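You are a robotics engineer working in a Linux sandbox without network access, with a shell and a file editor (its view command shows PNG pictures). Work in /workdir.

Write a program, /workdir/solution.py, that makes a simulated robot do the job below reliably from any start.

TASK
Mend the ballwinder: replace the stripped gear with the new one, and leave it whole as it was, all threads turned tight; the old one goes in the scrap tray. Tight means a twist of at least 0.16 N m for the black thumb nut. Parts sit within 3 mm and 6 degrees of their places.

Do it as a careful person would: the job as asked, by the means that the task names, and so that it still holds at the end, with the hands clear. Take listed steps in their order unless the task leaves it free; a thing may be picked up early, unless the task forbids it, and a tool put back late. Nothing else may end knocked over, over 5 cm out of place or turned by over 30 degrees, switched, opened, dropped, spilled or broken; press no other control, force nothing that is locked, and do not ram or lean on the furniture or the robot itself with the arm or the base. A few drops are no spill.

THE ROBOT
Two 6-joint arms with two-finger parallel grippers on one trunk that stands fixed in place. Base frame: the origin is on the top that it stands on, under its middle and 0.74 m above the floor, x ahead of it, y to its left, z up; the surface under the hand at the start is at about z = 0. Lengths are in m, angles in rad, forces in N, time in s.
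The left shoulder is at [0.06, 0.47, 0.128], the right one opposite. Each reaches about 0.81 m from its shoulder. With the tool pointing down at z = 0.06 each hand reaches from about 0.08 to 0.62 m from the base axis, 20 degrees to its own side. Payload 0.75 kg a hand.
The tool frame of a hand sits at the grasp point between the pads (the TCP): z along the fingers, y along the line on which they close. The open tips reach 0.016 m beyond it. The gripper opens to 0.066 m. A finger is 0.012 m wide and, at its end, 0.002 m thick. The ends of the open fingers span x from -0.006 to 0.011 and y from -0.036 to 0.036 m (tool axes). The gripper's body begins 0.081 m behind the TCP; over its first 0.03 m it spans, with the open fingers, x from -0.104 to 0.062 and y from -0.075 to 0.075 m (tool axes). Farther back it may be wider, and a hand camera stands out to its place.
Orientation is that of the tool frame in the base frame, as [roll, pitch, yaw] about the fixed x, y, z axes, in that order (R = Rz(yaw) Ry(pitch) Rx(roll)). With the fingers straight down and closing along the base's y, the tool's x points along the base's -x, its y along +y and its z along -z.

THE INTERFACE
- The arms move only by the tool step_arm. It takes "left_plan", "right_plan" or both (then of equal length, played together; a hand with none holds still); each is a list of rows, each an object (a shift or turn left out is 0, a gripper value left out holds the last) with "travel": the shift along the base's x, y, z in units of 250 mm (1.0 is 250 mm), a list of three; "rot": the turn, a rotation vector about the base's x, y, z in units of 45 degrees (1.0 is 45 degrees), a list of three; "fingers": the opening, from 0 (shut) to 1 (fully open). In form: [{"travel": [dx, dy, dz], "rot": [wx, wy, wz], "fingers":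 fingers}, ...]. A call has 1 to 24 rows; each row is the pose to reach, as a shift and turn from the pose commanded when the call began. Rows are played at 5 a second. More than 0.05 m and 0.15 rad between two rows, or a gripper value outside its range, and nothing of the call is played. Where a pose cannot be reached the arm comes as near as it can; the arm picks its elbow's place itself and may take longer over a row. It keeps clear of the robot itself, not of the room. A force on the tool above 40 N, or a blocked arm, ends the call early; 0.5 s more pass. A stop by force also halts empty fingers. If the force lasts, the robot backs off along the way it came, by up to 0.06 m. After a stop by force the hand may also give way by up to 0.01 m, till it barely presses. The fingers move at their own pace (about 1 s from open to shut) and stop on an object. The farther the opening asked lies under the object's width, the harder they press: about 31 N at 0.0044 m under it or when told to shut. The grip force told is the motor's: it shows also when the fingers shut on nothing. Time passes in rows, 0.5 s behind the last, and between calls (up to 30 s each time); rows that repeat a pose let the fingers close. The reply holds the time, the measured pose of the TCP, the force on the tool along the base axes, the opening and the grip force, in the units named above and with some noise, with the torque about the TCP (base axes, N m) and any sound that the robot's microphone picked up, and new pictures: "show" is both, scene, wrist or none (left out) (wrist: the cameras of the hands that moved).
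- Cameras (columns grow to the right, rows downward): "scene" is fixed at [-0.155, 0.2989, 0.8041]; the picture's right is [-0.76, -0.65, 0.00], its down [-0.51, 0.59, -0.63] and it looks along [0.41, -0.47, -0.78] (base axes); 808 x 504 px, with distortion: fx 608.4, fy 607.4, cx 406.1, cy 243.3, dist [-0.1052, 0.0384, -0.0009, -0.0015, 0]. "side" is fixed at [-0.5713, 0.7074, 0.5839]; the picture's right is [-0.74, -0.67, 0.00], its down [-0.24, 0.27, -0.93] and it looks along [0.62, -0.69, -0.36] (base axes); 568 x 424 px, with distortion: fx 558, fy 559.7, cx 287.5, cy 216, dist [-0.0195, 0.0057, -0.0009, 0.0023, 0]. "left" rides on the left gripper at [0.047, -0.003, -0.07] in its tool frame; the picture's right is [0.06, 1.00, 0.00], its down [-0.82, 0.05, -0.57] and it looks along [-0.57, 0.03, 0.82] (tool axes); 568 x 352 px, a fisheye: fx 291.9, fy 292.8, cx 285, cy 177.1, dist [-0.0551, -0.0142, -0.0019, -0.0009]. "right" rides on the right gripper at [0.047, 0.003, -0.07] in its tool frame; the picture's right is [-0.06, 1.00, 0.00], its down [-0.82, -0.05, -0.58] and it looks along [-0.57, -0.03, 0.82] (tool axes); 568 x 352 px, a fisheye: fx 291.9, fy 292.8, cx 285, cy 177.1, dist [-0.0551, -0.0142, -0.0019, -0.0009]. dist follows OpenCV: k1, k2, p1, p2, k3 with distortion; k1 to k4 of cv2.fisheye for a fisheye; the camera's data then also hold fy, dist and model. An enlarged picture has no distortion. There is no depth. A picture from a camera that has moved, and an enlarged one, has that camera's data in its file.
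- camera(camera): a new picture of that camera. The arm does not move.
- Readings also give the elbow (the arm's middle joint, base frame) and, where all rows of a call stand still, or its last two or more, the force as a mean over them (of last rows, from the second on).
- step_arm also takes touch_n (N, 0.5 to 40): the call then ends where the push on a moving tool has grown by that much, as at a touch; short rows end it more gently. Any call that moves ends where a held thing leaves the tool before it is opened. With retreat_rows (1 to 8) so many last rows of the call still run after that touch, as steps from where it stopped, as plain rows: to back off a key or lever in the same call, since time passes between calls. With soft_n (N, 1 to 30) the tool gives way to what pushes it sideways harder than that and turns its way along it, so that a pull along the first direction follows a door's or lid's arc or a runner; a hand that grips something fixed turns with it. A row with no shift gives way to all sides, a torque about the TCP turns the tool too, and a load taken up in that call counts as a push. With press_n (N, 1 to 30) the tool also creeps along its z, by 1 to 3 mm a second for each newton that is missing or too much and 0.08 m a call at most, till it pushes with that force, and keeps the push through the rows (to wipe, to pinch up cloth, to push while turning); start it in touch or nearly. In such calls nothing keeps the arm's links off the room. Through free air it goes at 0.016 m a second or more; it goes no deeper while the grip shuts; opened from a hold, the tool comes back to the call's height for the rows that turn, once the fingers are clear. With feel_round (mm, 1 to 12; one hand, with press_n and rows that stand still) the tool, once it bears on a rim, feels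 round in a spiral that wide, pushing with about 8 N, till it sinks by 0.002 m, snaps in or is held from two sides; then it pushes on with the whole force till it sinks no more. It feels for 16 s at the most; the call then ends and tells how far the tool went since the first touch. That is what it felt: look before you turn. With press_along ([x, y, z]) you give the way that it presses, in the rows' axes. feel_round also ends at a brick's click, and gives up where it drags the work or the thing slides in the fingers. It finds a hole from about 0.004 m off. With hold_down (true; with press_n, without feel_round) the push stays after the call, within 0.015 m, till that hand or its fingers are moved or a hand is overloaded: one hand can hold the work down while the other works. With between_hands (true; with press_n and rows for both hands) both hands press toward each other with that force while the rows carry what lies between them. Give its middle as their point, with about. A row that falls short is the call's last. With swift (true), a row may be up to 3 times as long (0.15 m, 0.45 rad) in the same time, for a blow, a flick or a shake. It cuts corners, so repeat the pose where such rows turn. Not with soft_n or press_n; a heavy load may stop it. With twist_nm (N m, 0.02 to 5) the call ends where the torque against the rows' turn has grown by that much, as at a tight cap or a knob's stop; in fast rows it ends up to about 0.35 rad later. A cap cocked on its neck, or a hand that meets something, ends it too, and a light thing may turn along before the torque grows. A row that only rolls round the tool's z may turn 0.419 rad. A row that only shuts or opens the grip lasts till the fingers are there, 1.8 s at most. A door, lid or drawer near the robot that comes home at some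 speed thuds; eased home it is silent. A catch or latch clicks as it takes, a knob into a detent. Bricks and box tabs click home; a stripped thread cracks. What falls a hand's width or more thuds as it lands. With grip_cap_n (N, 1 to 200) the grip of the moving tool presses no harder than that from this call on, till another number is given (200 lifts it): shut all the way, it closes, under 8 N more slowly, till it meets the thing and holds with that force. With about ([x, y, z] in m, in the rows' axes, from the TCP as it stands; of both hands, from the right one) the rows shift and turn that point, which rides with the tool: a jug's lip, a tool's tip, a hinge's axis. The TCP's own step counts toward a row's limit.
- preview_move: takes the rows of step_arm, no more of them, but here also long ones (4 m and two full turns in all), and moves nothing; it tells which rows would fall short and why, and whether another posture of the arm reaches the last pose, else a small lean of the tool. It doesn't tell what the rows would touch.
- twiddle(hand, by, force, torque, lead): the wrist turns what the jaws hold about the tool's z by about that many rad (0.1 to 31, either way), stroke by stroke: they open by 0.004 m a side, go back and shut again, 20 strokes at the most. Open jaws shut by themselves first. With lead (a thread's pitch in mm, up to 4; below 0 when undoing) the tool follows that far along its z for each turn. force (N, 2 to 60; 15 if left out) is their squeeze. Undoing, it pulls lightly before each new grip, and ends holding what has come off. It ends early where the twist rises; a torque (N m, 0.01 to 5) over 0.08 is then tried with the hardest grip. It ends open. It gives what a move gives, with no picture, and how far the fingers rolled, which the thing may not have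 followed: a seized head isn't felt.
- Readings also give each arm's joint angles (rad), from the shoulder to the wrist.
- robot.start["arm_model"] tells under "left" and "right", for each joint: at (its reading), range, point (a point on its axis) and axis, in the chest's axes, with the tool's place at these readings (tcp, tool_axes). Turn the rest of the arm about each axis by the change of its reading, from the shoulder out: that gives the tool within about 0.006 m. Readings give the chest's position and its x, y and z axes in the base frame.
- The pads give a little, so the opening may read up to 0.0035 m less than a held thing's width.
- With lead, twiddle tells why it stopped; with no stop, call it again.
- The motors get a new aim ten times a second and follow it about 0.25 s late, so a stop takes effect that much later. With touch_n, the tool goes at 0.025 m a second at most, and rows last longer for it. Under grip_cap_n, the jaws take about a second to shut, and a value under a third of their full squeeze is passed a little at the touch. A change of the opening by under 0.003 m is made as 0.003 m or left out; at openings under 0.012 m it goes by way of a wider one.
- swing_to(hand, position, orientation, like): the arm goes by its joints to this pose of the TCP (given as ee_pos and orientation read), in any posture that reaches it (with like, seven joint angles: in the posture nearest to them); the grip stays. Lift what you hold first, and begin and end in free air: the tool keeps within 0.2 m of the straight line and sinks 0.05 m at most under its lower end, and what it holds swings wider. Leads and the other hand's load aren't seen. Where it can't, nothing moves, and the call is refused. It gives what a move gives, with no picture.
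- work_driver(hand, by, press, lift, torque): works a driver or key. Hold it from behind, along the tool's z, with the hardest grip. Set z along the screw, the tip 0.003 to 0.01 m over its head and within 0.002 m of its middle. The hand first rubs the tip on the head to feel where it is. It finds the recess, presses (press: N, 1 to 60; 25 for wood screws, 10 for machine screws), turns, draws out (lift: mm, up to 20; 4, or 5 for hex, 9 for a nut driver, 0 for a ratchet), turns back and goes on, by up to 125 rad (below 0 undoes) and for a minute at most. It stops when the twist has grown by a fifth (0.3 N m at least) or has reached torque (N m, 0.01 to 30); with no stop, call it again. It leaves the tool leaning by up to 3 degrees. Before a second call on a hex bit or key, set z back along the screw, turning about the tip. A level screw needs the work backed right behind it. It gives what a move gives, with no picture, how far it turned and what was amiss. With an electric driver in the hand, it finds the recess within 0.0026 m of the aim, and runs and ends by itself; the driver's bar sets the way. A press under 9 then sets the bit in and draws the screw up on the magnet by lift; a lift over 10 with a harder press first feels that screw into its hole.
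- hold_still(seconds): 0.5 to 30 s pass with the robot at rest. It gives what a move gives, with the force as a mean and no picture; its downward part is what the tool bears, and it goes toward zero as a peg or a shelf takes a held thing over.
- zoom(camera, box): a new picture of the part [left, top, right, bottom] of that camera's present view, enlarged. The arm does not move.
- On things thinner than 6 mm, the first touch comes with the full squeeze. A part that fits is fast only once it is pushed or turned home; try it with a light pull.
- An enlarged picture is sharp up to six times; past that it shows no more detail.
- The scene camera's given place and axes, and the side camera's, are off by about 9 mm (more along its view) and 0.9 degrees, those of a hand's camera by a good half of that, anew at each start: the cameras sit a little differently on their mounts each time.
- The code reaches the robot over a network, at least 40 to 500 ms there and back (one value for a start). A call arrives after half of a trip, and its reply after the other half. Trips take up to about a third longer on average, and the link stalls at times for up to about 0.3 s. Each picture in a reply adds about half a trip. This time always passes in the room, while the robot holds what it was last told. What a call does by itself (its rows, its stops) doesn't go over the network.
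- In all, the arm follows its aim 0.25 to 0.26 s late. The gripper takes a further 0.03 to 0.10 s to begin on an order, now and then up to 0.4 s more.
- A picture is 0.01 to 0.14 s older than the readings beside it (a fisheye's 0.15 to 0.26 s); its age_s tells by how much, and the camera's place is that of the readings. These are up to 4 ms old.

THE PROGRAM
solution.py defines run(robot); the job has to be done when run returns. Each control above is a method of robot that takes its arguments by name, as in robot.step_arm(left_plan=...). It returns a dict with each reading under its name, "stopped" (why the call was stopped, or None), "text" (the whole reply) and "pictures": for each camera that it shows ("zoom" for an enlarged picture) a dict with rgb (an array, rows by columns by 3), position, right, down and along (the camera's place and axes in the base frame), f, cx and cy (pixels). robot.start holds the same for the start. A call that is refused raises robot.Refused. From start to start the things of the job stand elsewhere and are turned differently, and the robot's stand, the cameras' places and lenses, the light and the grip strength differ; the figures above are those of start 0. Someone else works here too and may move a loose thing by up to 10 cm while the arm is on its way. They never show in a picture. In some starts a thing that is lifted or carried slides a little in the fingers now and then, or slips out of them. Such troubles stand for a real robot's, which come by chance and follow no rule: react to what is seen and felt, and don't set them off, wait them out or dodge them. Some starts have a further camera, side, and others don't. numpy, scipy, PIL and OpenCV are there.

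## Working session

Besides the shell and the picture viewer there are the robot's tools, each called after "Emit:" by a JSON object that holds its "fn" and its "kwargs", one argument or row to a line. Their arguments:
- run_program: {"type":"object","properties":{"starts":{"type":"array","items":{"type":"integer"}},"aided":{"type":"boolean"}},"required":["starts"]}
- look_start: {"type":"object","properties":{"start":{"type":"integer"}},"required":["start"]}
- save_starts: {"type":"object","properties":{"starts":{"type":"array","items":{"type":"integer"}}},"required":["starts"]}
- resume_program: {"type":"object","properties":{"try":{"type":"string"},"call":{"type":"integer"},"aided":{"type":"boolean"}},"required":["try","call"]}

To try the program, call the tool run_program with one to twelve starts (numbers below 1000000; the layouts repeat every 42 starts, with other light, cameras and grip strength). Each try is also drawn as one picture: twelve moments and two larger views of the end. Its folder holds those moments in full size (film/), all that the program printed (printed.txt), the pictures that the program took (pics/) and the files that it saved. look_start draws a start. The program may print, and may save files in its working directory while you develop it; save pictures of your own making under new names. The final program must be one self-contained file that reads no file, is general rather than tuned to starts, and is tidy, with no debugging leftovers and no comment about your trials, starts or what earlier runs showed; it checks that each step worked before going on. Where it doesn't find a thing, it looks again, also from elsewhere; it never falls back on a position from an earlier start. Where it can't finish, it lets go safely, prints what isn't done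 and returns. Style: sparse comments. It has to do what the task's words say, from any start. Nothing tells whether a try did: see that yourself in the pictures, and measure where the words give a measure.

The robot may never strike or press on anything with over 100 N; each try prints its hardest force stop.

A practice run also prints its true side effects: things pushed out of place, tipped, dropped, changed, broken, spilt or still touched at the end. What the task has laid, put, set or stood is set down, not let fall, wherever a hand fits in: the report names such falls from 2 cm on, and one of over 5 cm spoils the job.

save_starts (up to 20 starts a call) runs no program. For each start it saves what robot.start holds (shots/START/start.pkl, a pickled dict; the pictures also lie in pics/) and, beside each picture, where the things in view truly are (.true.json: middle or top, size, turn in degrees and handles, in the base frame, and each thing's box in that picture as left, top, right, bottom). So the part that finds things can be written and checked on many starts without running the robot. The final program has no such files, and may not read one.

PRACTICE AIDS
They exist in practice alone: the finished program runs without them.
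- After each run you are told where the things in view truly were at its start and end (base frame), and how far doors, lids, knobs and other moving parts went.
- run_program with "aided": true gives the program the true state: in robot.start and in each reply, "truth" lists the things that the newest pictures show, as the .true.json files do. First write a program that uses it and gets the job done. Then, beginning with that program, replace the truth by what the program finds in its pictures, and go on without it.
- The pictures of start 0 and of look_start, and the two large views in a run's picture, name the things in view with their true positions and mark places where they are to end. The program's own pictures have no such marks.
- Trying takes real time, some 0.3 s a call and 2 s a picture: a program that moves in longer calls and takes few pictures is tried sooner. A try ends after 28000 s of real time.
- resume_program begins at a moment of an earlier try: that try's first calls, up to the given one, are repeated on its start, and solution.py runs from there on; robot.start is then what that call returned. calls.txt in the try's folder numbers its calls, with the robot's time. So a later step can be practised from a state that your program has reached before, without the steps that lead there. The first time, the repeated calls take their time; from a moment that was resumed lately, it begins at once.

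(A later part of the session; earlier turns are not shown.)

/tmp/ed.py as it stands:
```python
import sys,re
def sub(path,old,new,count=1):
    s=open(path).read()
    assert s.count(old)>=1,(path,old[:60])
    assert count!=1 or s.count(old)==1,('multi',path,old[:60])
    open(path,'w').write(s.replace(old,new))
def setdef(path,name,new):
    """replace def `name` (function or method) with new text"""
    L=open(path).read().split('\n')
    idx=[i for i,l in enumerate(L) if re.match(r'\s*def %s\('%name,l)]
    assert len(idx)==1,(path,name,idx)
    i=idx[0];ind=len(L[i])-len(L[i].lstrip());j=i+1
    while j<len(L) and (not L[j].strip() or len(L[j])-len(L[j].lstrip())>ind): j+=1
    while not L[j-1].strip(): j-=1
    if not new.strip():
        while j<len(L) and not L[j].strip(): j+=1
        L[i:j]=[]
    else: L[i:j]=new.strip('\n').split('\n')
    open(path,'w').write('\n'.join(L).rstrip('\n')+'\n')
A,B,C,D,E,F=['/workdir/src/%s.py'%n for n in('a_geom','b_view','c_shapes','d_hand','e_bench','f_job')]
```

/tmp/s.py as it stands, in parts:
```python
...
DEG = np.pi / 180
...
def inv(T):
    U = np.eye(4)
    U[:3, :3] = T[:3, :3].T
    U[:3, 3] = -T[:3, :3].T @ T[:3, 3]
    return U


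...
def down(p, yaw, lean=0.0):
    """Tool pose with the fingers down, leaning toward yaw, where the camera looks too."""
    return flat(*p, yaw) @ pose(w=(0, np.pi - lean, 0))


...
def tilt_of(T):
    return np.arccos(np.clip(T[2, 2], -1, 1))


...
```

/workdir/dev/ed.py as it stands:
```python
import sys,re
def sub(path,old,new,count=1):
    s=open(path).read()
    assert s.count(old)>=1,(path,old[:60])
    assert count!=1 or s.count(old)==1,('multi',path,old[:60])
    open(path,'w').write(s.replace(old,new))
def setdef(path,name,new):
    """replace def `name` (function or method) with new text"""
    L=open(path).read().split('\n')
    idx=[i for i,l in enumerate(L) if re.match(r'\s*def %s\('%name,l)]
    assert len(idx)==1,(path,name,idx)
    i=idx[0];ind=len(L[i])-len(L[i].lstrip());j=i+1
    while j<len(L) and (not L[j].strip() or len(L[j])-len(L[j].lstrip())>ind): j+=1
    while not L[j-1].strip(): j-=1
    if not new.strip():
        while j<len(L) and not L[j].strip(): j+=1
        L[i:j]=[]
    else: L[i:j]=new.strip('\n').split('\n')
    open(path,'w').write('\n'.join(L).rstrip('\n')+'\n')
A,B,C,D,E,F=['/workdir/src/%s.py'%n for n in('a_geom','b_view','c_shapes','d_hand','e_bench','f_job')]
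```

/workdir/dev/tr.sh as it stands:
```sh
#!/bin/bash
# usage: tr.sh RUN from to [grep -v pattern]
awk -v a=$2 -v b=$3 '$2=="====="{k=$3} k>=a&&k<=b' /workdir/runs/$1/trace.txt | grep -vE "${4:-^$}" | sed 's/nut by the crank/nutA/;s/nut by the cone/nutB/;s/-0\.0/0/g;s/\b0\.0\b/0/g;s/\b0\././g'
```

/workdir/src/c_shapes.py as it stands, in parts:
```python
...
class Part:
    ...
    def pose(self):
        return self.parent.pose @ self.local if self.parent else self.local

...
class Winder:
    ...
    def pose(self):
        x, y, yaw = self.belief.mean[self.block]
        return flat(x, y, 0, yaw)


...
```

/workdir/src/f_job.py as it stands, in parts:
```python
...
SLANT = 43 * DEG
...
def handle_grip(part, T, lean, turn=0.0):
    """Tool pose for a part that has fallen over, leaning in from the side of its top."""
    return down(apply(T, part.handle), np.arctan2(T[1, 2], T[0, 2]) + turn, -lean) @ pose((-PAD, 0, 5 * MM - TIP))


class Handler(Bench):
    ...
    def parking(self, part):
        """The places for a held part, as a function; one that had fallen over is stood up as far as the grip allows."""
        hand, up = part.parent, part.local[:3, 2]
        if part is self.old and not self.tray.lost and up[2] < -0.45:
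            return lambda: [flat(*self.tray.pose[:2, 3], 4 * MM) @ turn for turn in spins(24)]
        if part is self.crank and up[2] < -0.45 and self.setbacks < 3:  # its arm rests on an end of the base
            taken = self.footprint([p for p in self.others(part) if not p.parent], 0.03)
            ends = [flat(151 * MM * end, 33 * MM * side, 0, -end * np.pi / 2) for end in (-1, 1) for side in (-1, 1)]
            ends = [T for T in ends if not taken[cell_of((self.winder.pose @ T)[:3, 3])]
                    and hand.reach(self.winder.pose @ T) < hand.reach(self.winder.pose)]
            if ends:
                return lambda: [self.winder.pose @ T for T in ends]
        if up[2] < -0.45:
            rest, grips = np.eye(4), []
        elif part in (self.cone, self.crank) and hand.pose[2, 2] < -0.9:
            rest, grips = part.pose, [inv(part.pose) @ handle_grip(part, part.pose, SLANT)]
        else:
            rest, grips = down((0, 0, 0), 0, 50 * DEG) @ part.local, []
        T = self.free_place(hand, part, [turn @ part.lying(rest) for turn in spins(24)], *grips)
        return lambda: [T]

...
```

View /workdir/dev/a.png

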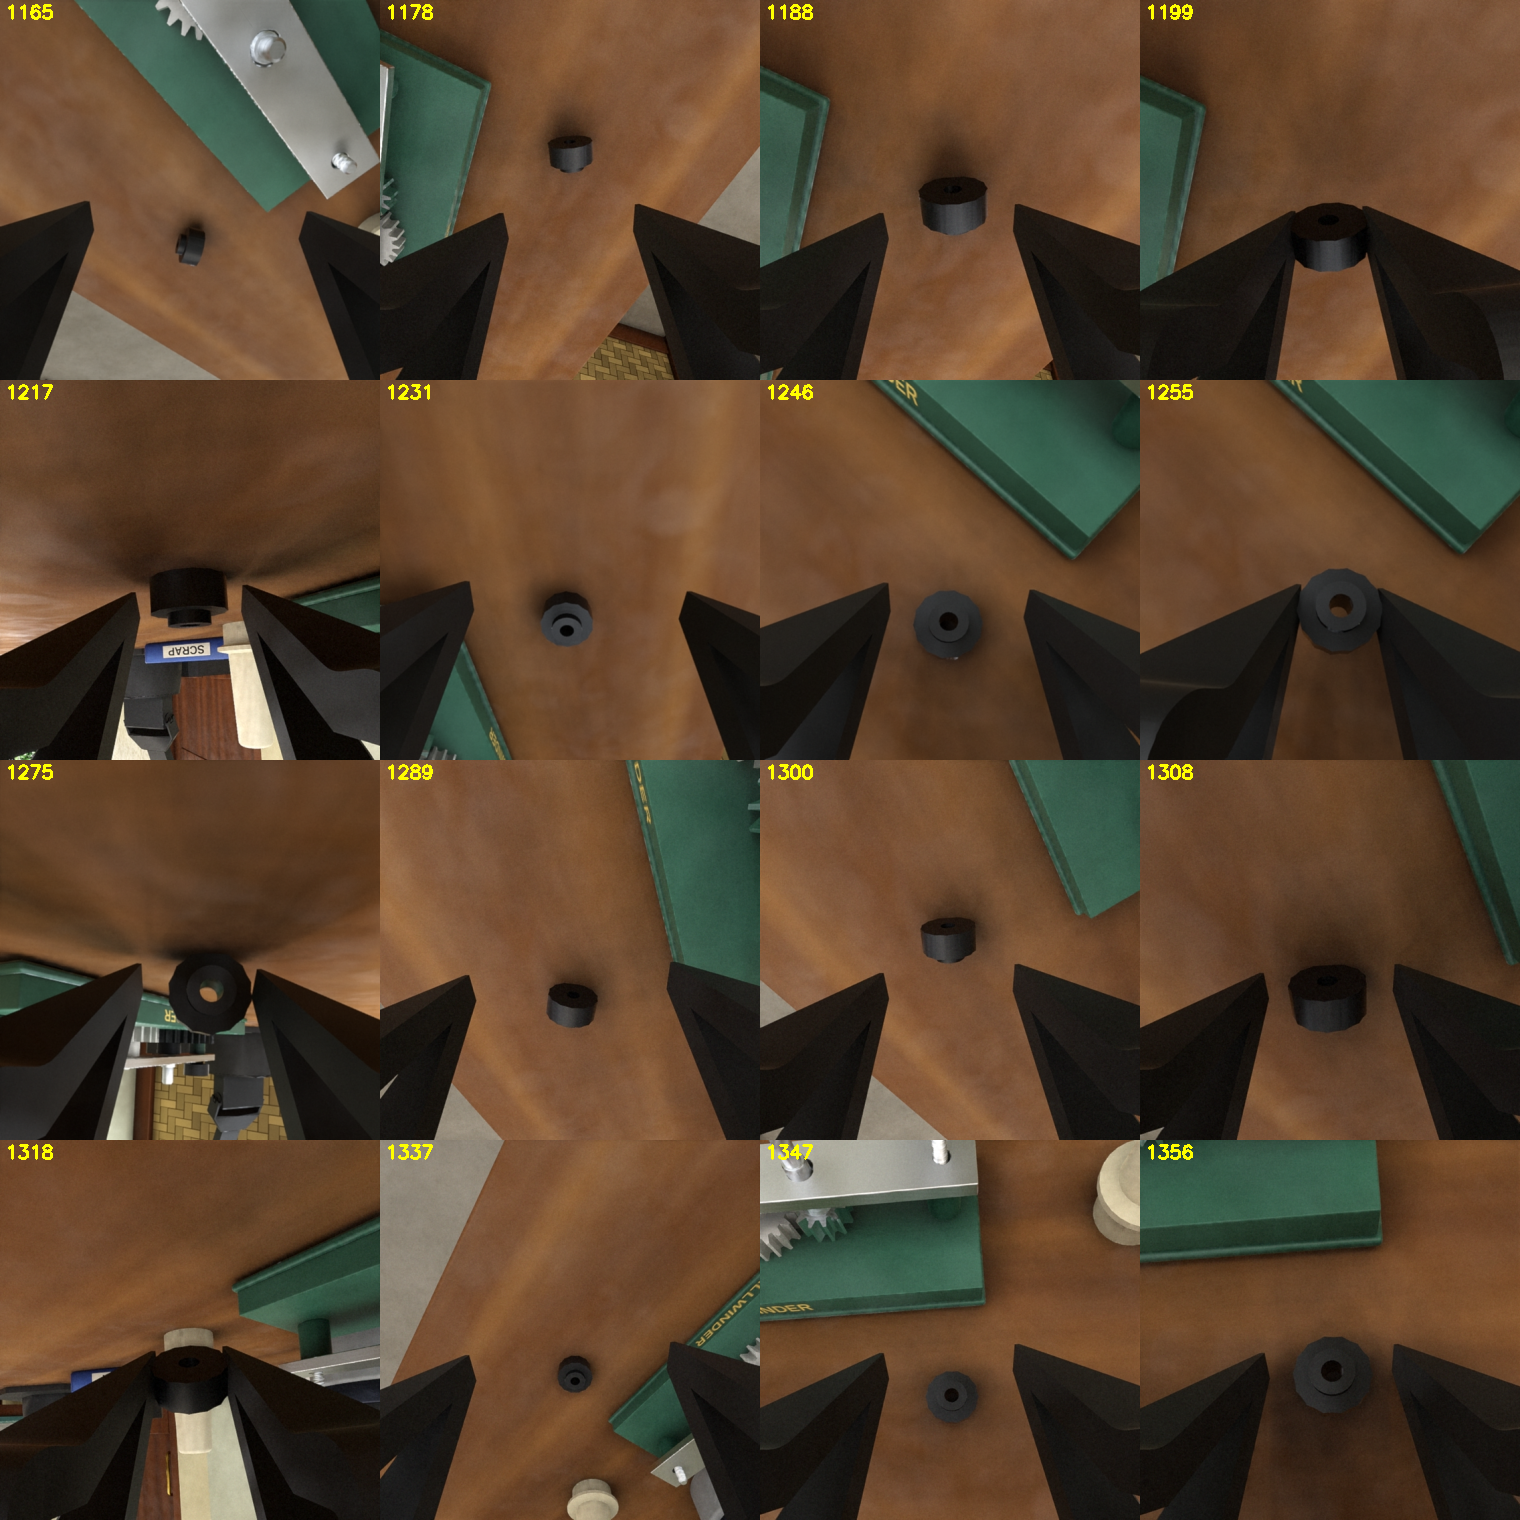

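```bash
cd /workdir && python3 - <<'EOF'
import sys; sys.path.insert(0,'dev')
from ed import *
sub(F,"""        if up[2] < -0.45:
            rest, grips = np.eye(4), []
        elif part in (self.cone, self.crank) and hand.pose[2, 2] < -0.9:
            rest, grips = part.pose, [inv(part.pose) @ handle_grip(part, part.pose, SLANT)]
        else:
            rest, grips = down((0, 0, 0), 0, 50 * DEG) @ part.local, []
""","""        if up[2] < -0.45:
            rest = np.eye(4)
        elif part in (self.cone, self.crank) and hand.pose[2, 2] < -0.9:
            rest = part.pose
        else:
            rest = min((down((0, 0, 0), 0, lean) @ part.local for lean in (50 * DEG, -SLANT)), key=tilt_of)
        grips = [inv(rest) @ handle_grip(part, rest, SLANT)] if tilt_of(rest) > 60 * DEG else []
""")
EOF
for r in 052_start147 053_start189 054_start190 052_start160 052_start150; do echo $r; dev/tr.sh $r 10 10 'look|locate|route' | grep -B3 -A9 LANDED | tail -13 | cut -c1-140; done
```

```text
052_start147
1056   sink [.3 -.2 7.6 -.5 .1 .1] [-.7 -6.7 1.7]
1057   sink [.3 -.2 7.6 -.5 .1 .1] [0 -5.5 5.5]
1058   sink [.4 -.2 7.4 -.4 .1 -.2] [-.7 -4.7 12.0]
1061 LANDED [-.1 -.5 7.4 -.2 .1 -.4]
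1073 hand wound h=7.0 r tip [100.2 -.9 55.3] ax [.4 -.1] roll -.6 F [.2 2.2 -.5] Tz .01 op 33.7
1074 hand shut r tip [100.4 -.7 55.3] ax [.4 0] roll -.6 F [-.7 2.2 .1] Tz .01 op 23.5
1075 drift [-.1 -6.1 -.1] nut [.9 -.9 -.1] spring [-3.3 .1 -.7] W [104.0 -109.6]
1082 hand wound h=6.7 r tip [101.1 .6 54.2] ax [0 .1] roll -.6 F [.3 2.4 .6] Tz 02 op 33.7
1083 hand shut r tip [100.1 0 54.0] ax [.1 -.2] roll -.6 F [.3 1.5 2.5] Tz .05 op 24.1
1084 drift [-.3 -4.2 -.7] nut [.1 .2 -.7] spring [-2.2 -3.0 -5.5] W [104.1 -109.7]
1090 hand wound h=6.4 r tip [99.5 .6 57.1] ax [-.2 .4] roll -.6 F [.1 -6.2 .2] Tz 03 op 34.3
1091 hand shut r tip [99.4 .4 56.5] ax [-.1 .2] roll -.6 F [-.5 -1.0 1.1] Tz 03 op 22.4
1092 drift [-.3 -2.7 -.4] nut [.2 .2 -.4] spring [.9 -3.1 -6.9] W [104.1 -109.6]
053_start189
1122   sink [-.5 -.3 8.7 .1 -.1 -.1] [.2 1.0 .9]
1123   sink [-.6 -.4 7.2 .1 -.1 -.1] [.7 1.3 6.2]
1124   sink [-.6 -.5 7.1 .1 0 0] [.1 1.2 10.9]
1127 LANDED [-.3 .6 7.0 .5 .1 .2]
1135 hand wound h=6.6 l tip [101.1 -.5 55.0] ax [.1 .1] roll 2.8 F [.3 -.6 -1.3] Tz .01 op 33.9
1136 hand shut l tip [100.7 .1 55.0] ax [.1 .1] roll 2.8 F [-.5 -.5 .2] Tz .02 op 23.2
1137 drift [.1 -5.1 0] nut [-.6 .8 0] spring [1.5 -.5 .7] W [106.3 -98.7]
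1147 hand wound h=6.3 l tip [99.9 .2 54.7] ax [-.4 -.2] roll 2.8 F [-.1 -4.6 -.1] Tz 03 op 33.6
1148 hand shut l tip [100.9 .4 54.5] ax [-.5 0] roll 2.8 F [0 -4.1 3.3] Tz .03 op 24.1
1149 drift [.7 -6.5 .4] nut [-.4 -.4 .4] spring [5.0 -1.3 .7] W [106.3 -98.7]
1156 hand wound h=5.9 l tip [99.4 .1 55.9] ax [-.1 -.2] roll 2.8 F [.4 -3.4 .7] Tz .00 op 33.9
1157 hand shut l tip [100.3 .5 55.7] ax [-.3 .1] roll 2.8 F [.6 2.3 .2] Tz 02 op 24.1
1158 drift [.8 -5.7 .2] nut [-.3 -.8 .2] spring [-.7 .1 0] W [106.3 -98.5]
054_start190
1259   sink [-.2 .4 7.6 -.1 0 .3] [.5 -1.3 5.3]
1260   sink [-.1 .4 7.6 -.1 -.1 .3] [.6 0 5.9]
1261   sink [-.1 .4 7.5 -.1 -.1 .3] [.3 .5 15.3]
1264 LANDED [-.1 .7 7.2 .5 -.1 .3]
1274 hand wound h=6.7 l tip [101.1 -.2 54.1] ax [0 .1] roll 2.8 F [-.4 1.4 -1.4] Tz .03 op 34.3
1275 hand shut l tip [101.1 -.5 54.2] ax [.1 .1] roll 2.8 F [-1.8 2.2 .6] Tz .00 op 24.1
1276 drift [-4.7 -6.6 1.1] nut [-.4 -1.0 1.2] spring [-.2 2.5 -5.3] W [111.4 -100.2]
1284 hand wound h=5.9 l tip [99.0 .3 55.5] ax [.1 -.2] roll 2.8 F [.5 -3.2 -.1] Tz .00 op 33.7
1285 hand shut l tip [99.4 -.1 55.4] ax [0 -.1] roll 2.8 F [0 -2.7 -.3] Tz .03 op 23.0
1286 drift [-1.8 -3.0 -.3] nut [.7 -.1 -.3] spring [-2.1 1.5 -1.4] W [111.4 -100.1]
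1293 hand wound h=5.3 l tip [99.2 1.6 54.9] ax [0 -.2] roll 2.8 F [.4 -4.2 1.0] Tz 02 op 33.7
1294 hand shut l tip [100.1 -.1 55.1] ax [0 0] roll 2.8 F [1.0 -4.0 0] Tz .03 op 23.1
1295 drift [-2.6 -3.4 -.1] nut [.3 .5 -.1] spring [1.6 5.6 -8.3] W [111.5 -100.1]
052_start160
1137   sink [-.2 .1 13.3 -.2 0 .2] [.3 1.8 4.8]
1138   sink [-.2 -.1 8.0 .2 .1 -.1] [-.1 2.4 .4]
1139   sink [-.2 0 8.0 0 .1 -.1] [-.6 -2.1 12.5]
1142 LANDED [.1 .7 7.3 .4 .5 -.4]
1153 hand wound h=6.9 l tip [99.8 -.5 57.9] ax [.1 0] roll 2.7 F [.2 3.3 -2.8] Tz .04 op 33.4
1154 hand shut l tip [99.9 -.3 57.9] ax [0 0] roll 2.7 F [-1.2 4.1 -.2] Tz .00 op 24.2
1155 drift [.1 -4.4 1.9] nut [.2 .4 1.9] spring [.7 -5.2 8.0] W [101.8 -100.4]
1163 hand wound h=6.0 l tip [99.8 -.5 53.6] ax [0 0] roll 2.7 F [.8 -5.4 1.0] Tz .01 op 33.8
1164 hand shut l tip [100.3 -.6 53.5] ax [.1 .2] roll 2.7 F [1.1 -2.2 -.1] Tz .01 op 22.7
1165 drift [0 -4.9 -.2] nut [.7 .5 -.2] spring [2.7 1.3 -.1] W [101.7 -100.1]
1172 hand wound h=5.8 l tip [100.0 -1.0 54.4] ax [0 -.2] roll 2.7 F [-.4 -7.2 1.0] Tz .04 op 33.8
1173 hand shut l tip [101.5 -.9 54.3] ax [.1 .2] roll 2.7 F [.6 -2.1 -.2] Tz 04 op 22.7
1174 drift [-.1 -6.8 0] nut [.3 .8 0] spring [4.1 -3.1 3.4] W [101.7 -100.0]
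052_start150
963   sink [.4 -.3 9.9 -.4 -.1 .1] [.1 -.1 1.9]
964   sink [-.2 .1 6.4 -.3 .1 .2] [1.4 .8 2.9]
965   sink [-.2 0 6.4 -.3 .1 .2] [-.8 1.9 11.9]
968 LANDED [.6 .5 6.7 .6 .4 0]
979 hand wound h=6.7 l tip [100.5 -.1 57.0] ax [-.4 0] roll 2.2 F [-.6 -3.1 -.6] Tz .01 op 34.2
980 hand shut l tip [100.5 -.8 57.2] ax [-.4 0] roll 2.2 F [-.6 1.9 -.8] Tz .01 op 23.8
981 drift [-4.8 -2.3 -.2] nut [.9 -1.0 -.3] spring [-.6 1.3 -3.6] W [155.0 -47.6]
989 hand wound h=6.8 l tip [101.1 0 52.6] ax [-.2 -.1] roll 2.2 F [.9 -6.7 .2] Tz .03 op 33.8
990 hand shut l tip [101.4 -2.5 52.7] ax [.1 -.1] roll 2.2 F [1.4 -2.9 -.1] Tz 05 op 23.4
991 drift [-10.7 -1.7 .8] nut [-1.9 -.7 .8] spring [-.5 3.6 -5.3] W [155.0 -47.7]
1000 hand wound h=6.0 l tip [100.2 -1.2 56.4] ax [.1 0] roll 2.2 F [.3 -.4 -.5] Tz .02 op 33.8
1001 hand shut l tip [99.9 -1.2 56.4] ax [0 -.1] roll 2.2 F [0 -1.2 .2] Tz 03 op 24.5
1002 drift [-6.7 -1.0 .5] nut [-1.0 -.9 .5] spring [-1.5 3.3 -6.6] W [154.7 -47.5]
```

```bash
cd /workdir && ls && ls dev src && wc -l src/*.py solution.py && cmp solution.py dev/built_056.py && echo same
```

```text
dev
pics
runs
shots
solution.py
src
start0
dev:
__pycache__
a.png
b.png
b12.png
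b14.png
b16.png
build.py
built_047.py
built_051.py
built_056.py
c.png
calls.py
clear.py
clear2.py
clear3.py
conecmp.py
conefit.py
crankcmp.py
crankfit.py
crop.py
cstat.py
d.png
dead.py
draw.py
drift.py
drive.py
ed.py
ex.py
fing.py
fr.py
fr2.py
guess.py
h.py
held.py
joints.py
kin.py
land.py
look.py
m0.png
m1.png
m2.png
m3.png
m4.png
meas.py
meas2.py
meas3.py
mont.py
obs.pkl
orth.py
ov.py
pics.py
plot.py
replay.py
sag.py
solution_032.py
src_028
src_030
src_old
strokes.py
stub.py
stub_drop.py
stub_move.py
t_find.py
t_spot.py
tips.py
tipz.py
tone.py
tr.sh
wind.py
wound.py

src:
__pycache__
a_geom.py
b_view.py
c_shapes.py
d_hand.py
devlog.py
e_bench.py
f_job.py
    86 src/a_geom.py
   394 src/b_view.py
   161 src/c_shapes.py
   259 src/d_hand.py
    38 src/devlog.py
   398 src/e_bench.py
   587 src/f_job.py
  1851 solution.py
  3774 total
same
```

```bash
cd /workdir && cat src/f_job.py
```

```text
from e_bench import *  # BUILD


# ---------------------------------------------------------------- taking, carrying and setting down

SLANT = 43 * DEG
HOLD = 22
SEARCH = np.array([(0, 0), (0, 0), (-1, 0), (1, 0), (0, 0.9), (0, -0.9), (-1.9, 0), (1.9, 0),
                   (-1, 1.4), (1, -1.4), (-1, -1.4), (1, 1.4)]) * MM


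def tool_at(p, yaw):
    return down(p, yaw) @ pose((-PAD, 0, -TIP))


def leaning(T, lean):
    return T @ pose((PAD, 0, TIP), (0, lean, 0)) @ pose((-PAD, 0, -TIP))


def handle_grip(part, T, lean, turn=0.0):
    """Tool pose for a part that has fallen over, leaning in from the side of its top."""
    return down(apply(T, part.handle), np.arctan2(T[1, 2], T[0, 2]) + turn, -lean) @ pose((-PAD, 0, 5 * MM - TIP))


class Handler(Bench):
    def leeway(self, part):
        yaw = 4 if part is self.bridge else 7
        if part.parent is None:
            return sigmas([7, 7, 2], [*[0.5 if part.parked and part is not self.crank else 3] * 2, yaw])
        if part.parent is not self.winder:
            return sigmas([3, 0.5, 3], [1.2, 5, yaw])
        if part in (self.cone, self.crank):
            return sigmas(1, [1.5, 1.5, yaw])
        return sigmas([0.4, 0.4, 1], [0.7, 0.7, 0.4 if part is self.bridge else yaw])

    def height(self, part):
        """How far the part is above its seat."""
        return part.pose[2, 3] - part.home[2, 3]

    def grips(self, part, headings):
        """Sets of tool poses by which the part can be taken as it lies, the better sets first."""
        T, tilt = part.pose, tilt_of(part.pose)
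        if tilt > FALLEN:
            turns = np.arange(0, 360, 15 if tilt > 160 * DEG else 180) * DEG
            yield [handle_grip(part, T, SLANT, turn) for turn in (turns if len(turns) > 2 else [0])]
            tools = [handle_grip(part, T, 0, turn) for turn in turns]
        else:
            frame = T @ pose((0, 0, part.tips))
            if tilt < 7 * DEG:
                frame = flat(*frame[:3, 3], yaw_of(T))
            tools = [frame @ tool_at((0, 0, 0), h * DEG) for h in headings or part.headings or range(0, 360, 15)]
            yield [U for U in tools if abs(U[2, 1]) < 0.15] or tools
        yield tools
        for lean in (20 * DEG, 40 * DEG) if not part.parent else ():
            yield [leaning(U, way * lean) for U in tools for way in (-1, 1)]

    def reach_for(self, hand, part, headings=None):
        """Bring the open fingers round a part."""
        self.work, opening = part, min(part.width + 20 * MM, OPEN)
        for tools in self.grips(part, headings):
            index, room = self.roomiest(hand, tools, opening, part)
            if room > 0:
                break
        if room < -3 * MM and not part.parent:
            self.drag(hand, part)
        tool, grip = tools[index], inv(part.pose) @ tools[index]
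        at = lambda height: raised(moved(tool, gap(tool, part.pose @ grip) * (1, 1, 1, 0, 0, 1)), height)
        over = min(part.top - tool[2, 3] + TIP, 24 * MM) + 8 * MM
        if not self.cone.parent and part is not self.cone and tool[2, 3] + over < 0.09:
            if norm(self.cone.centre - part.centre) < 0.2 and tool[2, 2] < -0.97:
                self.travel(hand, at(0.12 - tool[2, 3]), opening)
                self.sight_work(hand, part)
        self.travel(hand, at(over + 0.025), opening)
        for height, across, tries in ((over, 2, 2), (0, 1.5, 2), (0, 0.8, 5)):
            self.sight_work(hand, part)
            hand.settle(at(height), across * MM, 2 * across * MM, 1.2 * across * DEG, tries, touch_n=18)
            if hand.blocked and norm(gap(hand.pose, at(height))[:3]) > 6 * MM:
                break
        trace(self, "hand", hand, "round")  # DEV
        if norm(gap(hand.pose, at(0))[:3]) > 6 * MM:
            if self.setbacks > 1 and not self.footprint([self.base], 0)[cell_of(part.centre)]:
                self.back_off()
                self.drag(hand, part)
            part.lost = not part.fast
            raise Trouble(f"the fingers can't get round the {part.name}")

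    def set_tips_on(self, hand, spot):
        """Bring the shut fingertips down on spot()."""
        self.make_room(hand)
        self.travel(hand, raised(spot(), 0.03), 0.03)
        (self.look_at_winder if self.footprint([self.base], 0)[cell_of(spot()[:3, 3])] else self.look)(hand)
        hand.shut()
        hand.settle(raised(spot(), 0.008), 1.5 * MM, 3 * MM, 2 * DEG, 4, touch_n=18)
        hand.go(raised(spot(), -1 * MM), 0.02)

    def drag(self, hand, part):
        """Draw a part that can't be gripped where it lies toward freer table, with the fingertips on top of it."""
        crown = np.r_[apply(part.pose, part.handle)[:2], part.top]
        tools = [leaning(tool_at(crown, yaw * DEG), lean) for yaw in range(0, 360, 30) for lean in (-0.6, 0, 0.6)]
        index, room = self.roomiest(hand, [raised(T, 0.01) for T in tools], 0.03, part)
        if room > 0:
            self.set_tips_on(hand, lambda: tools[index])
            hand.press(9)
            ball, posts = np.array([[*part.centre[:2], -0.1, 0]]), self.posts(hand, part)
            way = max((pose(0.045 * T[:3, 0]) for T in spins(16)), key=lambda T: clearance(T, ball, posts))
            hand.go(way @ hand.pose, 0.03)
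        part.lost = True
        raise Trouble(f"there was no room round the {part.name}")

    def sight_work(self, hand, part):
        sight = self.look_at_winder(hand) if part.parent else self.look(hand)
        part.lost = not (self.track(sight, part) or part.fast)
        for thing in (part, self.cone):
            if thing.lost:
                raise Trouble(f"the {thing.name} isn't where it was")

    def track(self, sight, part):
        return self.locate(sight, part, self.leeway(part)) or self.locate(sight, part, 3 * self.leeway(part), 0.52)

    def grip(self, hand, part, force=200):
        hand.shut(force)
        trace(self, "hand", hand, "shut")  # DEV
        if abs(hand.opening - part.width) > 5 * MM:
            part.lost = True
            raise Trouble(f"the fingers missed the {part.name}")

    def take(self, hand, part):
        point = part.handle if tilt_of(part.pose) > FALLEN else (0, 0, part.tips)
        part.place(part.pose, hand)
        part.local[1, 3] -= apply(part.local, point)[1]
        hand.held, part.parked = part, False

    def draw_up(self, hand, part, holder=None):
        """Lift the gripped part off its pins or the table; a firm pull needs a holder on the winder."""
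        start, was = hand.pose, (part.pose, part.parent)
        way = part.entry - self.height(part) + 4 * MM if part.parent else 0
        self.take(hand, part)
        for _ in range(25):
            miss = gap(hand.pose, start)
            trace(self, "hand", hand, "up")  # DEV
            if -miss[2] >= way or -hand.force[2] > (35 if holder else 14):
                break
            if holder and -miss[2] < 5 * MM:
                holder.press(np.clip(6 - hand.force[2], HOLD, 33))
                hand.push(-4)
            else:
                hand.go(moved(hand.pose, np.r_[miss[:2] / 2, 3.5 * MM, miss[3:] / 4]))
        if way and (-miss[2] < way or -hand.force[2] > 9):
            hand.held = None
            part.place(*was)
            hand.ease()
            raise Trouble(f"the {part.name} won't come off")
        hand.go(raised(hand.pose, 0.012 if way else 0.02), 0.05)
        part.fast = False

    def pick_up(self, part):
        hand = self.hand_for(part)
        self.make_room(hand)
        across = [(yaw_of(self.winder.pose) - yaw_of(part.pose)) / DEG + turn for turn in (0, 180)]
        self.reach_for(hand, part, across if part.parent and part in (self.old, self.new) else None)
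        self.grip(hand, part)
        self.draw_up(hand, part)

    def hand_for(self, part):
        goal = self.tray.pose if part is self.old else self.winder.pose @ part.home
        return min(self.hands, key=lambda hand: max(hand.reach(part.pose), hand.reach(goal)))

    def carry(self, part, places, over):
        """Bring the held part above the roomiest of the places(), and give that one in the same form."""
        hand = part.parent
        index, _ = self.roomiest(hand, [T @ inv(part.local) for T in places()], part.width + 12 * MM)
        self.travel(hand, raised(places()[index] @ inv(part.local), over))
        return lambda: places()[index]

    def lower(self, part, place, floor, gate=0):
        """Sink in steps, keeping over the place, till the part rests on something or reaches the floor given.

        Just above the gate it waits till it is well in line.
        """
        hand, heights, waits = part.parent, [], 0
        for _ in range(45):
            miss = gap(part.pose, place())
            height = -miss[2]
            trace(self, "  sink", fg(-miss), f(hand.force))  # DEV
            waiting = 0 < gate and 1.2 * MM < height - gate < 4.5 * MM and norm(miss[:2]) > 0.55 * MM and waits < 6
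            waits += waiting
            heights += [] if waiting else [height]
            if height < floor or hand.force[2] > TOUCH or (len(heights) > 5 and heights[-6] - height < 1.5 * MM):
                break
            step = 0 if waiting else np.clip(min(abs(height - gate), height) / 2, 1.5 * MM, 3 * MM)
            hand.go(moved(part.pose, np.r_[np.clip(0.6 * miss[:2], -MM, MM), -step, 0.3 * miss[3:]]) @ inv(part.local))

    def release(self, hand, part, parent):
        part.place(part.pose, parent)
        hand.held = None
        hand.ease()
        hand.open(part.width + 12 * MM)
        part.lost = not (self.track(self.look(hand), part) or part.fast)
        hand.go(raised(hand.pose, part.top - hand.pose[2, 3] + TIP + 0.015), 0.06)
        self.work = None

    def parking(self, part):
        """The places for a held part, as a function; one that had fallen over is stood up as far as the grip allows."""
        hand, up = part.parent, part.local[:3, 2]
        if part is self.old and not self.tray.lost and up[2] < -0.45:
            return lambda: [flat(*self.tray.pose[:2, 3], 4 * MM) @ turn for turn in spins(24)]
        if part is self.crank and up[2] < -0.45 and self.setbacks < 3:  # its arm rests on an end of the base
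            taken = self.footprint([p for p in self.others(part) if not p.parent], 0.03)
            ends = [flat(151 * MM * end, 33 * MM * side, 0, -end * np.pi / 2) for end in (-1, 1) for side in (-1, 1)]
            ends = [T for T in ends if not taken[cell_of((self.winder.pose @ T)[:3, 3])]
                    and hand.reach(self.winder.pose @ T) < hand.reach(self.winder.pose)]
            if ends:
                return lambda: [self.winder.pose @ T for T in ends]
        if up[2] < -0.45:
            rest = np.eye(4)
        elif part in (self.cone, self.crank) and hand.pose[2, 2] < -0.9:
            rest = part.pose
        else:
            rest = min((down((0, 0, 0), 0, lean) @ part.local for lean in (50 * DEG, -SLANT)), key=tilt_of)
        grips = [inv(rest) @ handle_grip(part, rest, SLANT)] if tilt_of(rest) > 60 * DEG else []
        T = self.free_place(hand, part, [turn @ part.lying(rest) for turn in spins(24)], *grips)
        return lambda: [T]

    def put_down(self, part):
        hand = part.parent
        self.track(self.look(hand), part)
        place = self.carry(part, self.parking(part), 0.04)
        sight, into_tray = self.look(hand), self.in_tray(place())
        doubt = 10 * MM if self.track(sight, part) and self.setbacks < 3 else 22 * MM
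        if into_tray:
            self.track(sight, self.tray)
            trace(self, "tray share %.2f" % sight.share("blue", self.tray, self.tray.pose, [part]))  # DEV
            self.tray.lost = sight.share("blue", self.tray, self.tray.pose, [part]) < 0.55
            if self.tray.lost:
                raise Trouble("the tray isn't where it was")
        hand.settle(raised(place() @ inv(part.local), 0.016), 2 * MM, 3 * MM, 2 * DEG, 3)
        self.lower(part, place, -7 * MM)
        if gap(place(), part.pose)[2] > doubt:
            self.bare &= ~self.footprint([part], 0.01)
            self.tray.lost |= into_tray
            raise Trouble(f"something is in the way under the {part.name}")
        part.parked = tilt_of(place()) < DEG and hand.pose[2, 2] < -0.9
        self.release(hand, part, None)
        part.lost |= not part.parked

    def in_tray(self, T):
        offset = apply(inv(self.tray.pose) @ T, self.old.middle)
        return not self.tray.lost and (abs(offset) < (0.05, 0.035, 0.025)).all()

    def astray(self, part):
        """Whether a loose part has fallen over, lies on something or is in the hands' way."""
        if part.parent or part.parked or part is self.tray or (part is self.old and self.in_tray(part.pose)):
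            return False
        crowded = self.footprint(self.others(part), 0.055 if part is self.cone else 0)[cell_of(part.centre)]
        room = self.roomiest(self.hand_for(part), next(self.grips(part, None)), part.width + 20 * MM, part)[1]
        return crowded or room <= 0 or tilt_of(part.pose) > (30 if part is self.crank else 8) * DEG

    def take_stock(self):
        """Find what has gone from its place, and set it down in good order."""
        if self.base.lost:
            self.find_winder()
        self.miss(next(self.fixed_sights()), self.parts)
        for part in self.parts:
            if part.lost and part.local is not None:
                self.find(part)
        for part in self.others():
            for _ in range(3):
                if not self.astray(part):
                    break
                self.pick_up(part)
                self.put_down(part)
                if part.lost:
                    self.find(part)
            part.parked = tilt_of(part.pose) < FALLEN

    def back_off(self):
        for hand in sorted(self.hands, key=lambda h: bool(h.held)):
            if hand.held:
                hand.ease()
                self.put_down(hand.held)
            elif hand.pose[2, 3] < 0.18:
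                hand.ease()
                hand.open(hand.opening + 12 * MM)
                hand.go(raised(hand.pose, 0.04), 0.06)
            self.rest(hand)
        self.work = None

    def let_go(self):
        """Leave the work safe: set down what is held, where it is if need be, and draw back."""
        try:
            self.back_off()
        except self.mishaps:
            for hand in self.hands:
                if hand.held:
                    hand.held = None
                    hand.go(raised(hand.pose, TIP - hand.pose[2, 3]), touch_n=TOUCH)
                hand.open(hand.opening + 12 * MM)
                hand.go(raised(hand.pose, max(0.2 - hand.pose[2, 3], 0)))

    def attempt(self, step):
        for self.setbacks in range(12):
            try:
                if self.setbacks:
                    self.back_off()
                return step()
            except self.mishaps as error:
                print(f"Setback: {error}.")
                trace(self, "SETBACK", error)  # DEV
        raise Trouble("too many setbacks")


# ---------------------------------------------------------------- the job

THREAD = 6 * MM
TIGHT = 0.3


class Job(Handler):
    def steps(self):
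        first, second = self.nuts
        return [("survey the table", self.begin),
                ("take off the cone", lambda: self.remove(self.cone, self.pull_cone)),
                ("take off the nut by the cone", lambda: self.remove(second, self.unscrew)),
                ("take off the crank", lambda: self.remove(self.crank, self.pull_crank)),
                ("take off the nut by the crank", lambda: self.remove(first, self.unscrew)),
                ("take off the bridge", lambda: self.remove(self.bridge, self.pick_up)),
                ("scrap the stripped gear", self.scrap),
                ("fit the new gear", lambda: self.refit(self.new, self.let_seat)),
                ("fit the bridge", lambda: self.refit(self.bridge, self.let_seat)),
                ("tighten the nut by the crank", lambda: self.refit(first, self.screw_down)),
                ("tighten the nut by the cone", lambda: self.refit(second, self.screw_down)),
                ("fit the crank", lambda: self.refit(self.crank, self.press_home)),
                ("fit the cone", lambda: self.refit(self.cone, self.press_home)),
                ("move the hands clear", self.finish)]

    def begin(self):
        self.survey()
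        self.near, self.far = sorted(self.hands, key=lambda h: h.reach(self.nuts[0].pose) - h.reach(self.nuts[1].pose))
        self.outward = np.sign(self.winder.pose[0, 1])

    def finish(self):
        self.make_room()
        self.scrap()
        self.make_room()

    def remove(self, part, loosen):
        self.take_stock()
        if part.parent:
            (loosen if part.fast else self.pick_up)(part)
            self.put_down(part)

    def scrap(self):
        self.take_stock()
        if not self.in_tray(self.old.pose):
            self.pick_up(self.old)
            self.put_down(self.old)
        if self.old.lost or not self.in_tray(self.old.pose):
            raise Trouble("the stripped gear isn't seen in the tray")

    def refit(self, part, fasten):
        self.take_stock()
        if not (part.fast or self.seated(part, THREAD + 2.5 * MM if part in self.nuts else 3 * MM)):
            if tilt_of(part.pose) > FALLEN:
                raise Trouble(f"the {part.name} has fallen over")
            self.pick_up(part)
            self.track(self.look(part.parent), part)
        fasten(part.parent if part.parent in self.hands else self.hand_for(part), part)
        if not self.seated(part, 3 * MM):
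            raise Trouble(f"the {part.name} isn't seen on its seat")
        part.fast = True

    def seated(self, part, height):
        if part.parent is not self.winder or part.lost:
            return False
        turn = wrap(yaw_of(part.local), 2 * np.pi / len(part.headings)) if part.headings else 0
        return self.height(part) < height and max(tilt_of(part.pose), abs(turn)) < 5 * DEG

    def pull_against(self, hand, part, headings, holder, spot, facing, lean):
        """Pull a part off its shaft while the other hand holds the winder down."""
        tips = pose(np.array(spot) * MM, (0, lean * DEG, 0)) @ tool_at((0, 0, 0), facing * self.outward * DEG)
        self.set_tips_on(holder, lambda: self.winder.pose @ tips)
        self.reach_for(hand, part, headings)
        self.grip(hand, part)
        holder.press(HOLD)
        trace(self, "hand", holder, "push")  # DEV
        self.draw_up(hand, part, holder)
        holder.ease()
        holder.go(raised(holder.pose, 0.025), 0.06)
        self.rest(holder)

    def pull_cone(self, cone):
        heading = 45 * self.outward - yaw_of(cone.local) / DEG
        self.pull_against(self.far, cone, [heading], self.near, (-47, 0, 70), 150, -28)

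    def pull_crank(self, crank):
        self.pull_against(self.near, crank, None, self.far, (66, 0, 45), 30, 28)

    def roll_range(self, hand, nut, now=0.0):
        """The widest range of the wrist's roll that is free at the nut's stud, holding the roll now if it can."""
        p = apply(self.winder.pose @ nut.home, (0, 0, nut.tips))
        rolls, balls = np.arange(-2.8, 2.81, 0.1), hand.balls(0.034)[:HAND]
        posts = np.r_[BODY, self.leaflet + (0, 0, 0, 0.015)]
        room = [min(clearance(tool_at(p, hand.bearing(p) + roll), balls, posts), 5 * MM) for roll in rolls]
        return max((min(room[i:j + 1]) / MM + b - a - 0.01 * abs(a + b) - 3 * abs(now - np.clip(now, a, b)), a, b)
                   for i, a in enumerate(rolls) for j, b in enumerate(rolls) if i + 13 < j < i + 44)[1:]

    def reach_for_nut(self, hand, nut):
        """Bring the fingers round a nut on its stud, setting it there first if they hold it."""
        p = apply(self.winder.pose, nut.home[:3, 3])
        yaw = hand.bearing(p) + np.clip(0, *self.roll_range(hand, nut))
        if hand.held:
            self.thread_on(nut, nut.entry, 0, 2.3, yaw - heading(self.winder.pose @ inv(nut.local)))
            nut.place(raised(self.winder.pose @ nut.home, THREAD), self.winder)
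            hand.held = None
        else:
            self.make_room(hand)
            self.reach_for(hand, nut, [(yaw - yaw_of(nut.pose)) / DEG])
        hand.relax()

    def keep_up(self, hand, nut):
        """Lift the open fingertips where they have sunk to the bridge."""
        sunk = nut.home[2, 3] + TIP + 2 * MM - hand.pose[2, 3]
        if sunk > 0:
            hand.settle(raised(hand.pose, sunk + 3 * MM), 3 * MM, 2.5 * MM, 3 * DEG, 4)

    def wind_back(self, hand, nut, way, short=0):
        """Open round the nut, roll the wrist back and centre the fingers again; gives the turn then free that way."""
        free = lambda: np.array(self.roll_range(hand, nut, hand.roll(hand.pose)))[::way] - hand.roll(hand.pose)
        turn = free()[0] + way * short
        hand.ease()
        hand.open(nut.width + 11 * MM)
        self.keep_up(hand, nut)
        hand.spin(np.linspace(0, turn, int(abs(turn) / 0.44) + 2)[1:], nut.centre)
        self.locate(self.look_at_winder(hand), nut, sigmas([0.2, 0.2, 1.5], 0.3))
        nut.local = raised(nut.home, max(self.height(nut), 0))
        reply, centred = hand.reply, tool_at(apply(nut.pose, (0, 0, nut.tips)), heading(hand.pose))
        if norm(gap(hand.pose, centred)[:2]) > 12 * MM:
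            raise Trouble(f"the fingers have left the {nut.name}")
        self.keep_up(hand, nut)
        hand.settle(centred, 1.1 * MM, 2 * MM, 1 * DEG, 7)
        if hand.reply is not reply:
            hand.relax()
            self.keep_up(hand, nut)
        trace(self, "hand", hand, "wound h=%.1f" % (self.height(nut) / MM))  # DEV
        return free()[1]

    def stroke(self, hand, nut, turn, force, **options):
        """Turn the nut once. A loose nut follows a hand that drifts up, and isn't let go up there."""
        self.grip(hand, nut, force)
        start = hand.pose
        free = hand.spin(np.linspace(0, turn, 11)[1:], nut.centre, **options)
        trace(self, "drift", f(gap(start, hand.pose)[:3] / MM), "nut", f((apply(hand.pose @ inv(start), nut.centre) - nut.centre) / MM), "spring", f(hand.spring[:3] / MM), "W", f(self.winder.pose[:2, 3] / MM))  # DEV
        for _ in range(3 if self.height(nut) > THREAD - 1 * MM else 0):
            rise = gap(start, hand.pose)[2]
            if rise > 4.5 * MM:
                nut.local = raised(nut.local, rise)
                self.draw_up(hand, nut)
                raise Trouble(f"the {nut.name} came off its stud")
            if rise > 2 * MM and hand.force[2] < 5:
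                hand.go(raised(hand.pose, -2 * MM))
        return free

    def unscrew(self, nut):
        """Undo the nut by its thread's length and till it is seen to rise no more, and lift it off."""
        hand = self.hand_for(nut)
        self.reach_for_nut(hand, nut)
        self.stroke(hand, nut, min(self.wind_back(hand, nut, 1), 1), 200)
        undone, marks = max(self.height(nut) - 1.5 * MM, 0), []
        while undone < 2.5 * THREAD and len(marks) < 60:
            turn, height = self.wind_back(hand, nut, 1), self.height(nut)
            marks.append((undone, height))
            rose = height - np.interp(undone - 0.68 * MM, *np.transpose(marks), left=-MM) > 0.34 * MM
            if undone > THREAD and height > THREAD - 0.8 * MM and not rose:
                self.grip(hand, nut)
                return self.draw_up(hand, nut)
            self.stroke(hand, nut, turn, 15 if rose else 200)
            undone += turn * LEAD
        raise Trouble(f"the {nut.name} won't come off")

    def pin_offset(self, sight, part, radius):
        """How far the tip of the part's pin is off its drawn place."""
        tip = Part("pin", "pale", Shape(0.4).ring(0, radius).solid(disc(-1, 0, radius)))
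        drawn = raised(self.winder.pose @ part.home, part.entry)
        score, T = sight.match(tip, drawn, sigmas([0.8, 0.8, 0.05], 0.01), [part])
        trace(self, "pin", f(apply(inv(drawn), T[:3, 3]) / MM), "%.2f" % score)  # DEV
        return gap(drawn, T)[:2] * (score > 0.55)

    def thread_on(self, part, gate, depth, pin=None, yaw=None):
        """Lower the held part over its pins, trying a little aside where it lands on them."""
        hand, turns = part.parent, spins(1 if part.headings else 24) if yaw is None else [flat(0, 0, 0, yaw)]
        seat = self.carry(part, lambda: [self.winder.pose @ part.home @ turn for turn in turns],
                          part.entry + (0.045 if pin else 0.022))
        middle = self.pin_offset(self.look_at_winder(hand), part, pin) if pin else 0
        for offset in (SEARCH + (part.lead, 0)) @ flat(0, 0, 0, -heading(hand.pose))[:2, :2]:
            aim = lambda: flat(*middle + offset) @ seat()
            for height, across in ((part.entry + 12 * MM, 1.5), (gate + 8 * MM, 0.8)):
                self.track(self.look_at_winder(hand), part)
                hand.settle(raised(aim(), height) @ inv(part.local), across * MM, 2.5 * MM, across * 0.6 * DEG, 4)
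            self.lower(part, aim, depth, gate)
            self.track(self.look(hand), part)
            trace(self, "LANDED", fg(gap(seat(), part.pose)))  # DEV
            entered = gate - self.height(part) > (6 if part in (self.cone, self.crank) else 3) * MM
            if entered and (part is not self.bridge or abs(part.pose[2, 0]) < 1.2 * DEG):
                return seat
            hand.ease()
            hand.go(raised(hand.pose, 0.016), 0.03)
        raise Trouble(f"the {part.name} won't go on")

    def let_seat(self, hand, part):
        if hand.held:
            gate = 18 * MM if part is self.bridge else part.entry
            self.lower(part, self.thread_on(part, gate, gate - 5 * MM), -3 * MM)
            self.track(self.look(hand), part)
            self.release(hand, part, self.winder)

    def screw_down(self, hand, nut):
        self.reach_for_nut(hand, nut)
        nut.fast, free, proofs, driven = True, True, 0, 0
        while driven < 2.5 * THREAD:
            turn = self.wind_back(hand, nut, -1, 0.8 * proofs)
            driven += max(-turn, 1) * LEAD
            free &= self.height(nut) + turn * LEAD > 1.2 * MM
            if free:
                free = self.stroke(hand, nut, turn, 12, twist_nm=0.2)
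            else:
                proofs = proofs + 1 if self.twist_tight(hand, nut, hand.roll(hand.pose) + turn) else 0
            if proofs == 2:
                self.release(hand, nut, self.winder)
                if self.seated(nut, 3 * MM):
                    return
                self.unscrew(nut)
                break
        raise Trouble(f"the {nut.name} won't screw down tight")

    def twist_tight(self, hand, nut, low):
        """Turn slowly with the full grip; true once the nut resists with the twist wanted."""
        self.grip(hand, nut)
        free = True
        for _ in range(14):
            left = hand.roll(hand.pose) - low
            if left < 0.05:
                break
            turn = min(left, 2.2 if free else 0.06)
            stop = {"twist_nm": 0.2} if free else {}
            free &= hand.spin(np.linspace(0, -turn, int(turn / 0.1) + 2)[1:], nut.centre, **stop)
            trace(self, "hand", hand, "twist")  # DEV
            if hand.torque[2] > TIGHT:
                hand.spin([0.02], nut.centre)
                return True
        return False

    def press_home(self, hand, part):
        """Press till the part snaps in: by the grip, or failing that with the fingertips on top of it."""
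        hand.snapped = False
        if hand.held:
            self.thread_on(part, part.entry, -3 * MM, 3.5 if part is self.crank else None)
            hand.press(28, till_snap=True)
            trace(self, "hand", hand, "SNAP %s h=%.1f" % (hand.snapped, self.height(part) / MM))  # DEV
            part.fast = hand.snapped
            hand.ease()
            self.track(self.look(hand), part)
            self.release(hand, part, self.winder)
        if not (hand.snapped or part.lost):
            crown = (0, 0, part.corners[np.hypot(*part.corners[:, :2].T) < 0.015, 2].max())
            tools = [tool_at(crown, yaw * DEG) for yaw in range(0, 360, 15)]
            self.make_room(hand)
            index, _ = self.roomiest(hand, [raised(part.pose @ T, 0.015) for T in tools], 0.03)
            self.set_tips_on(hand, lambda: flat(*part.pose[:3, 3], yaw_of(part.pose)) @ tools[index])
            hand.press(36, till_snap=True)
            trace(self, "hand", hand, "TIPS SNAP %s" % hand.snapped)  # DEV
            hand.ease()
            hand.go(raised(hand.pose, 0.03), 0.06)
            hand.open(0.04)
            self.track(self.look_at_winder(hand), part)
            part.fast |= hand.snapped


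def run(robot):
    job = Job(robot)
    steps = job.steps()
    for done, (_, step) in enumerate(steps):
        try:
            job.attempt(step)
        except Trouble:
            print("Not done: " + "; ".join(name for name, _ in steps[done:]) + ".")
            return job.let_go()
    print("The ballwinder is mended and the stripped gear is in the scrap tray.")
```

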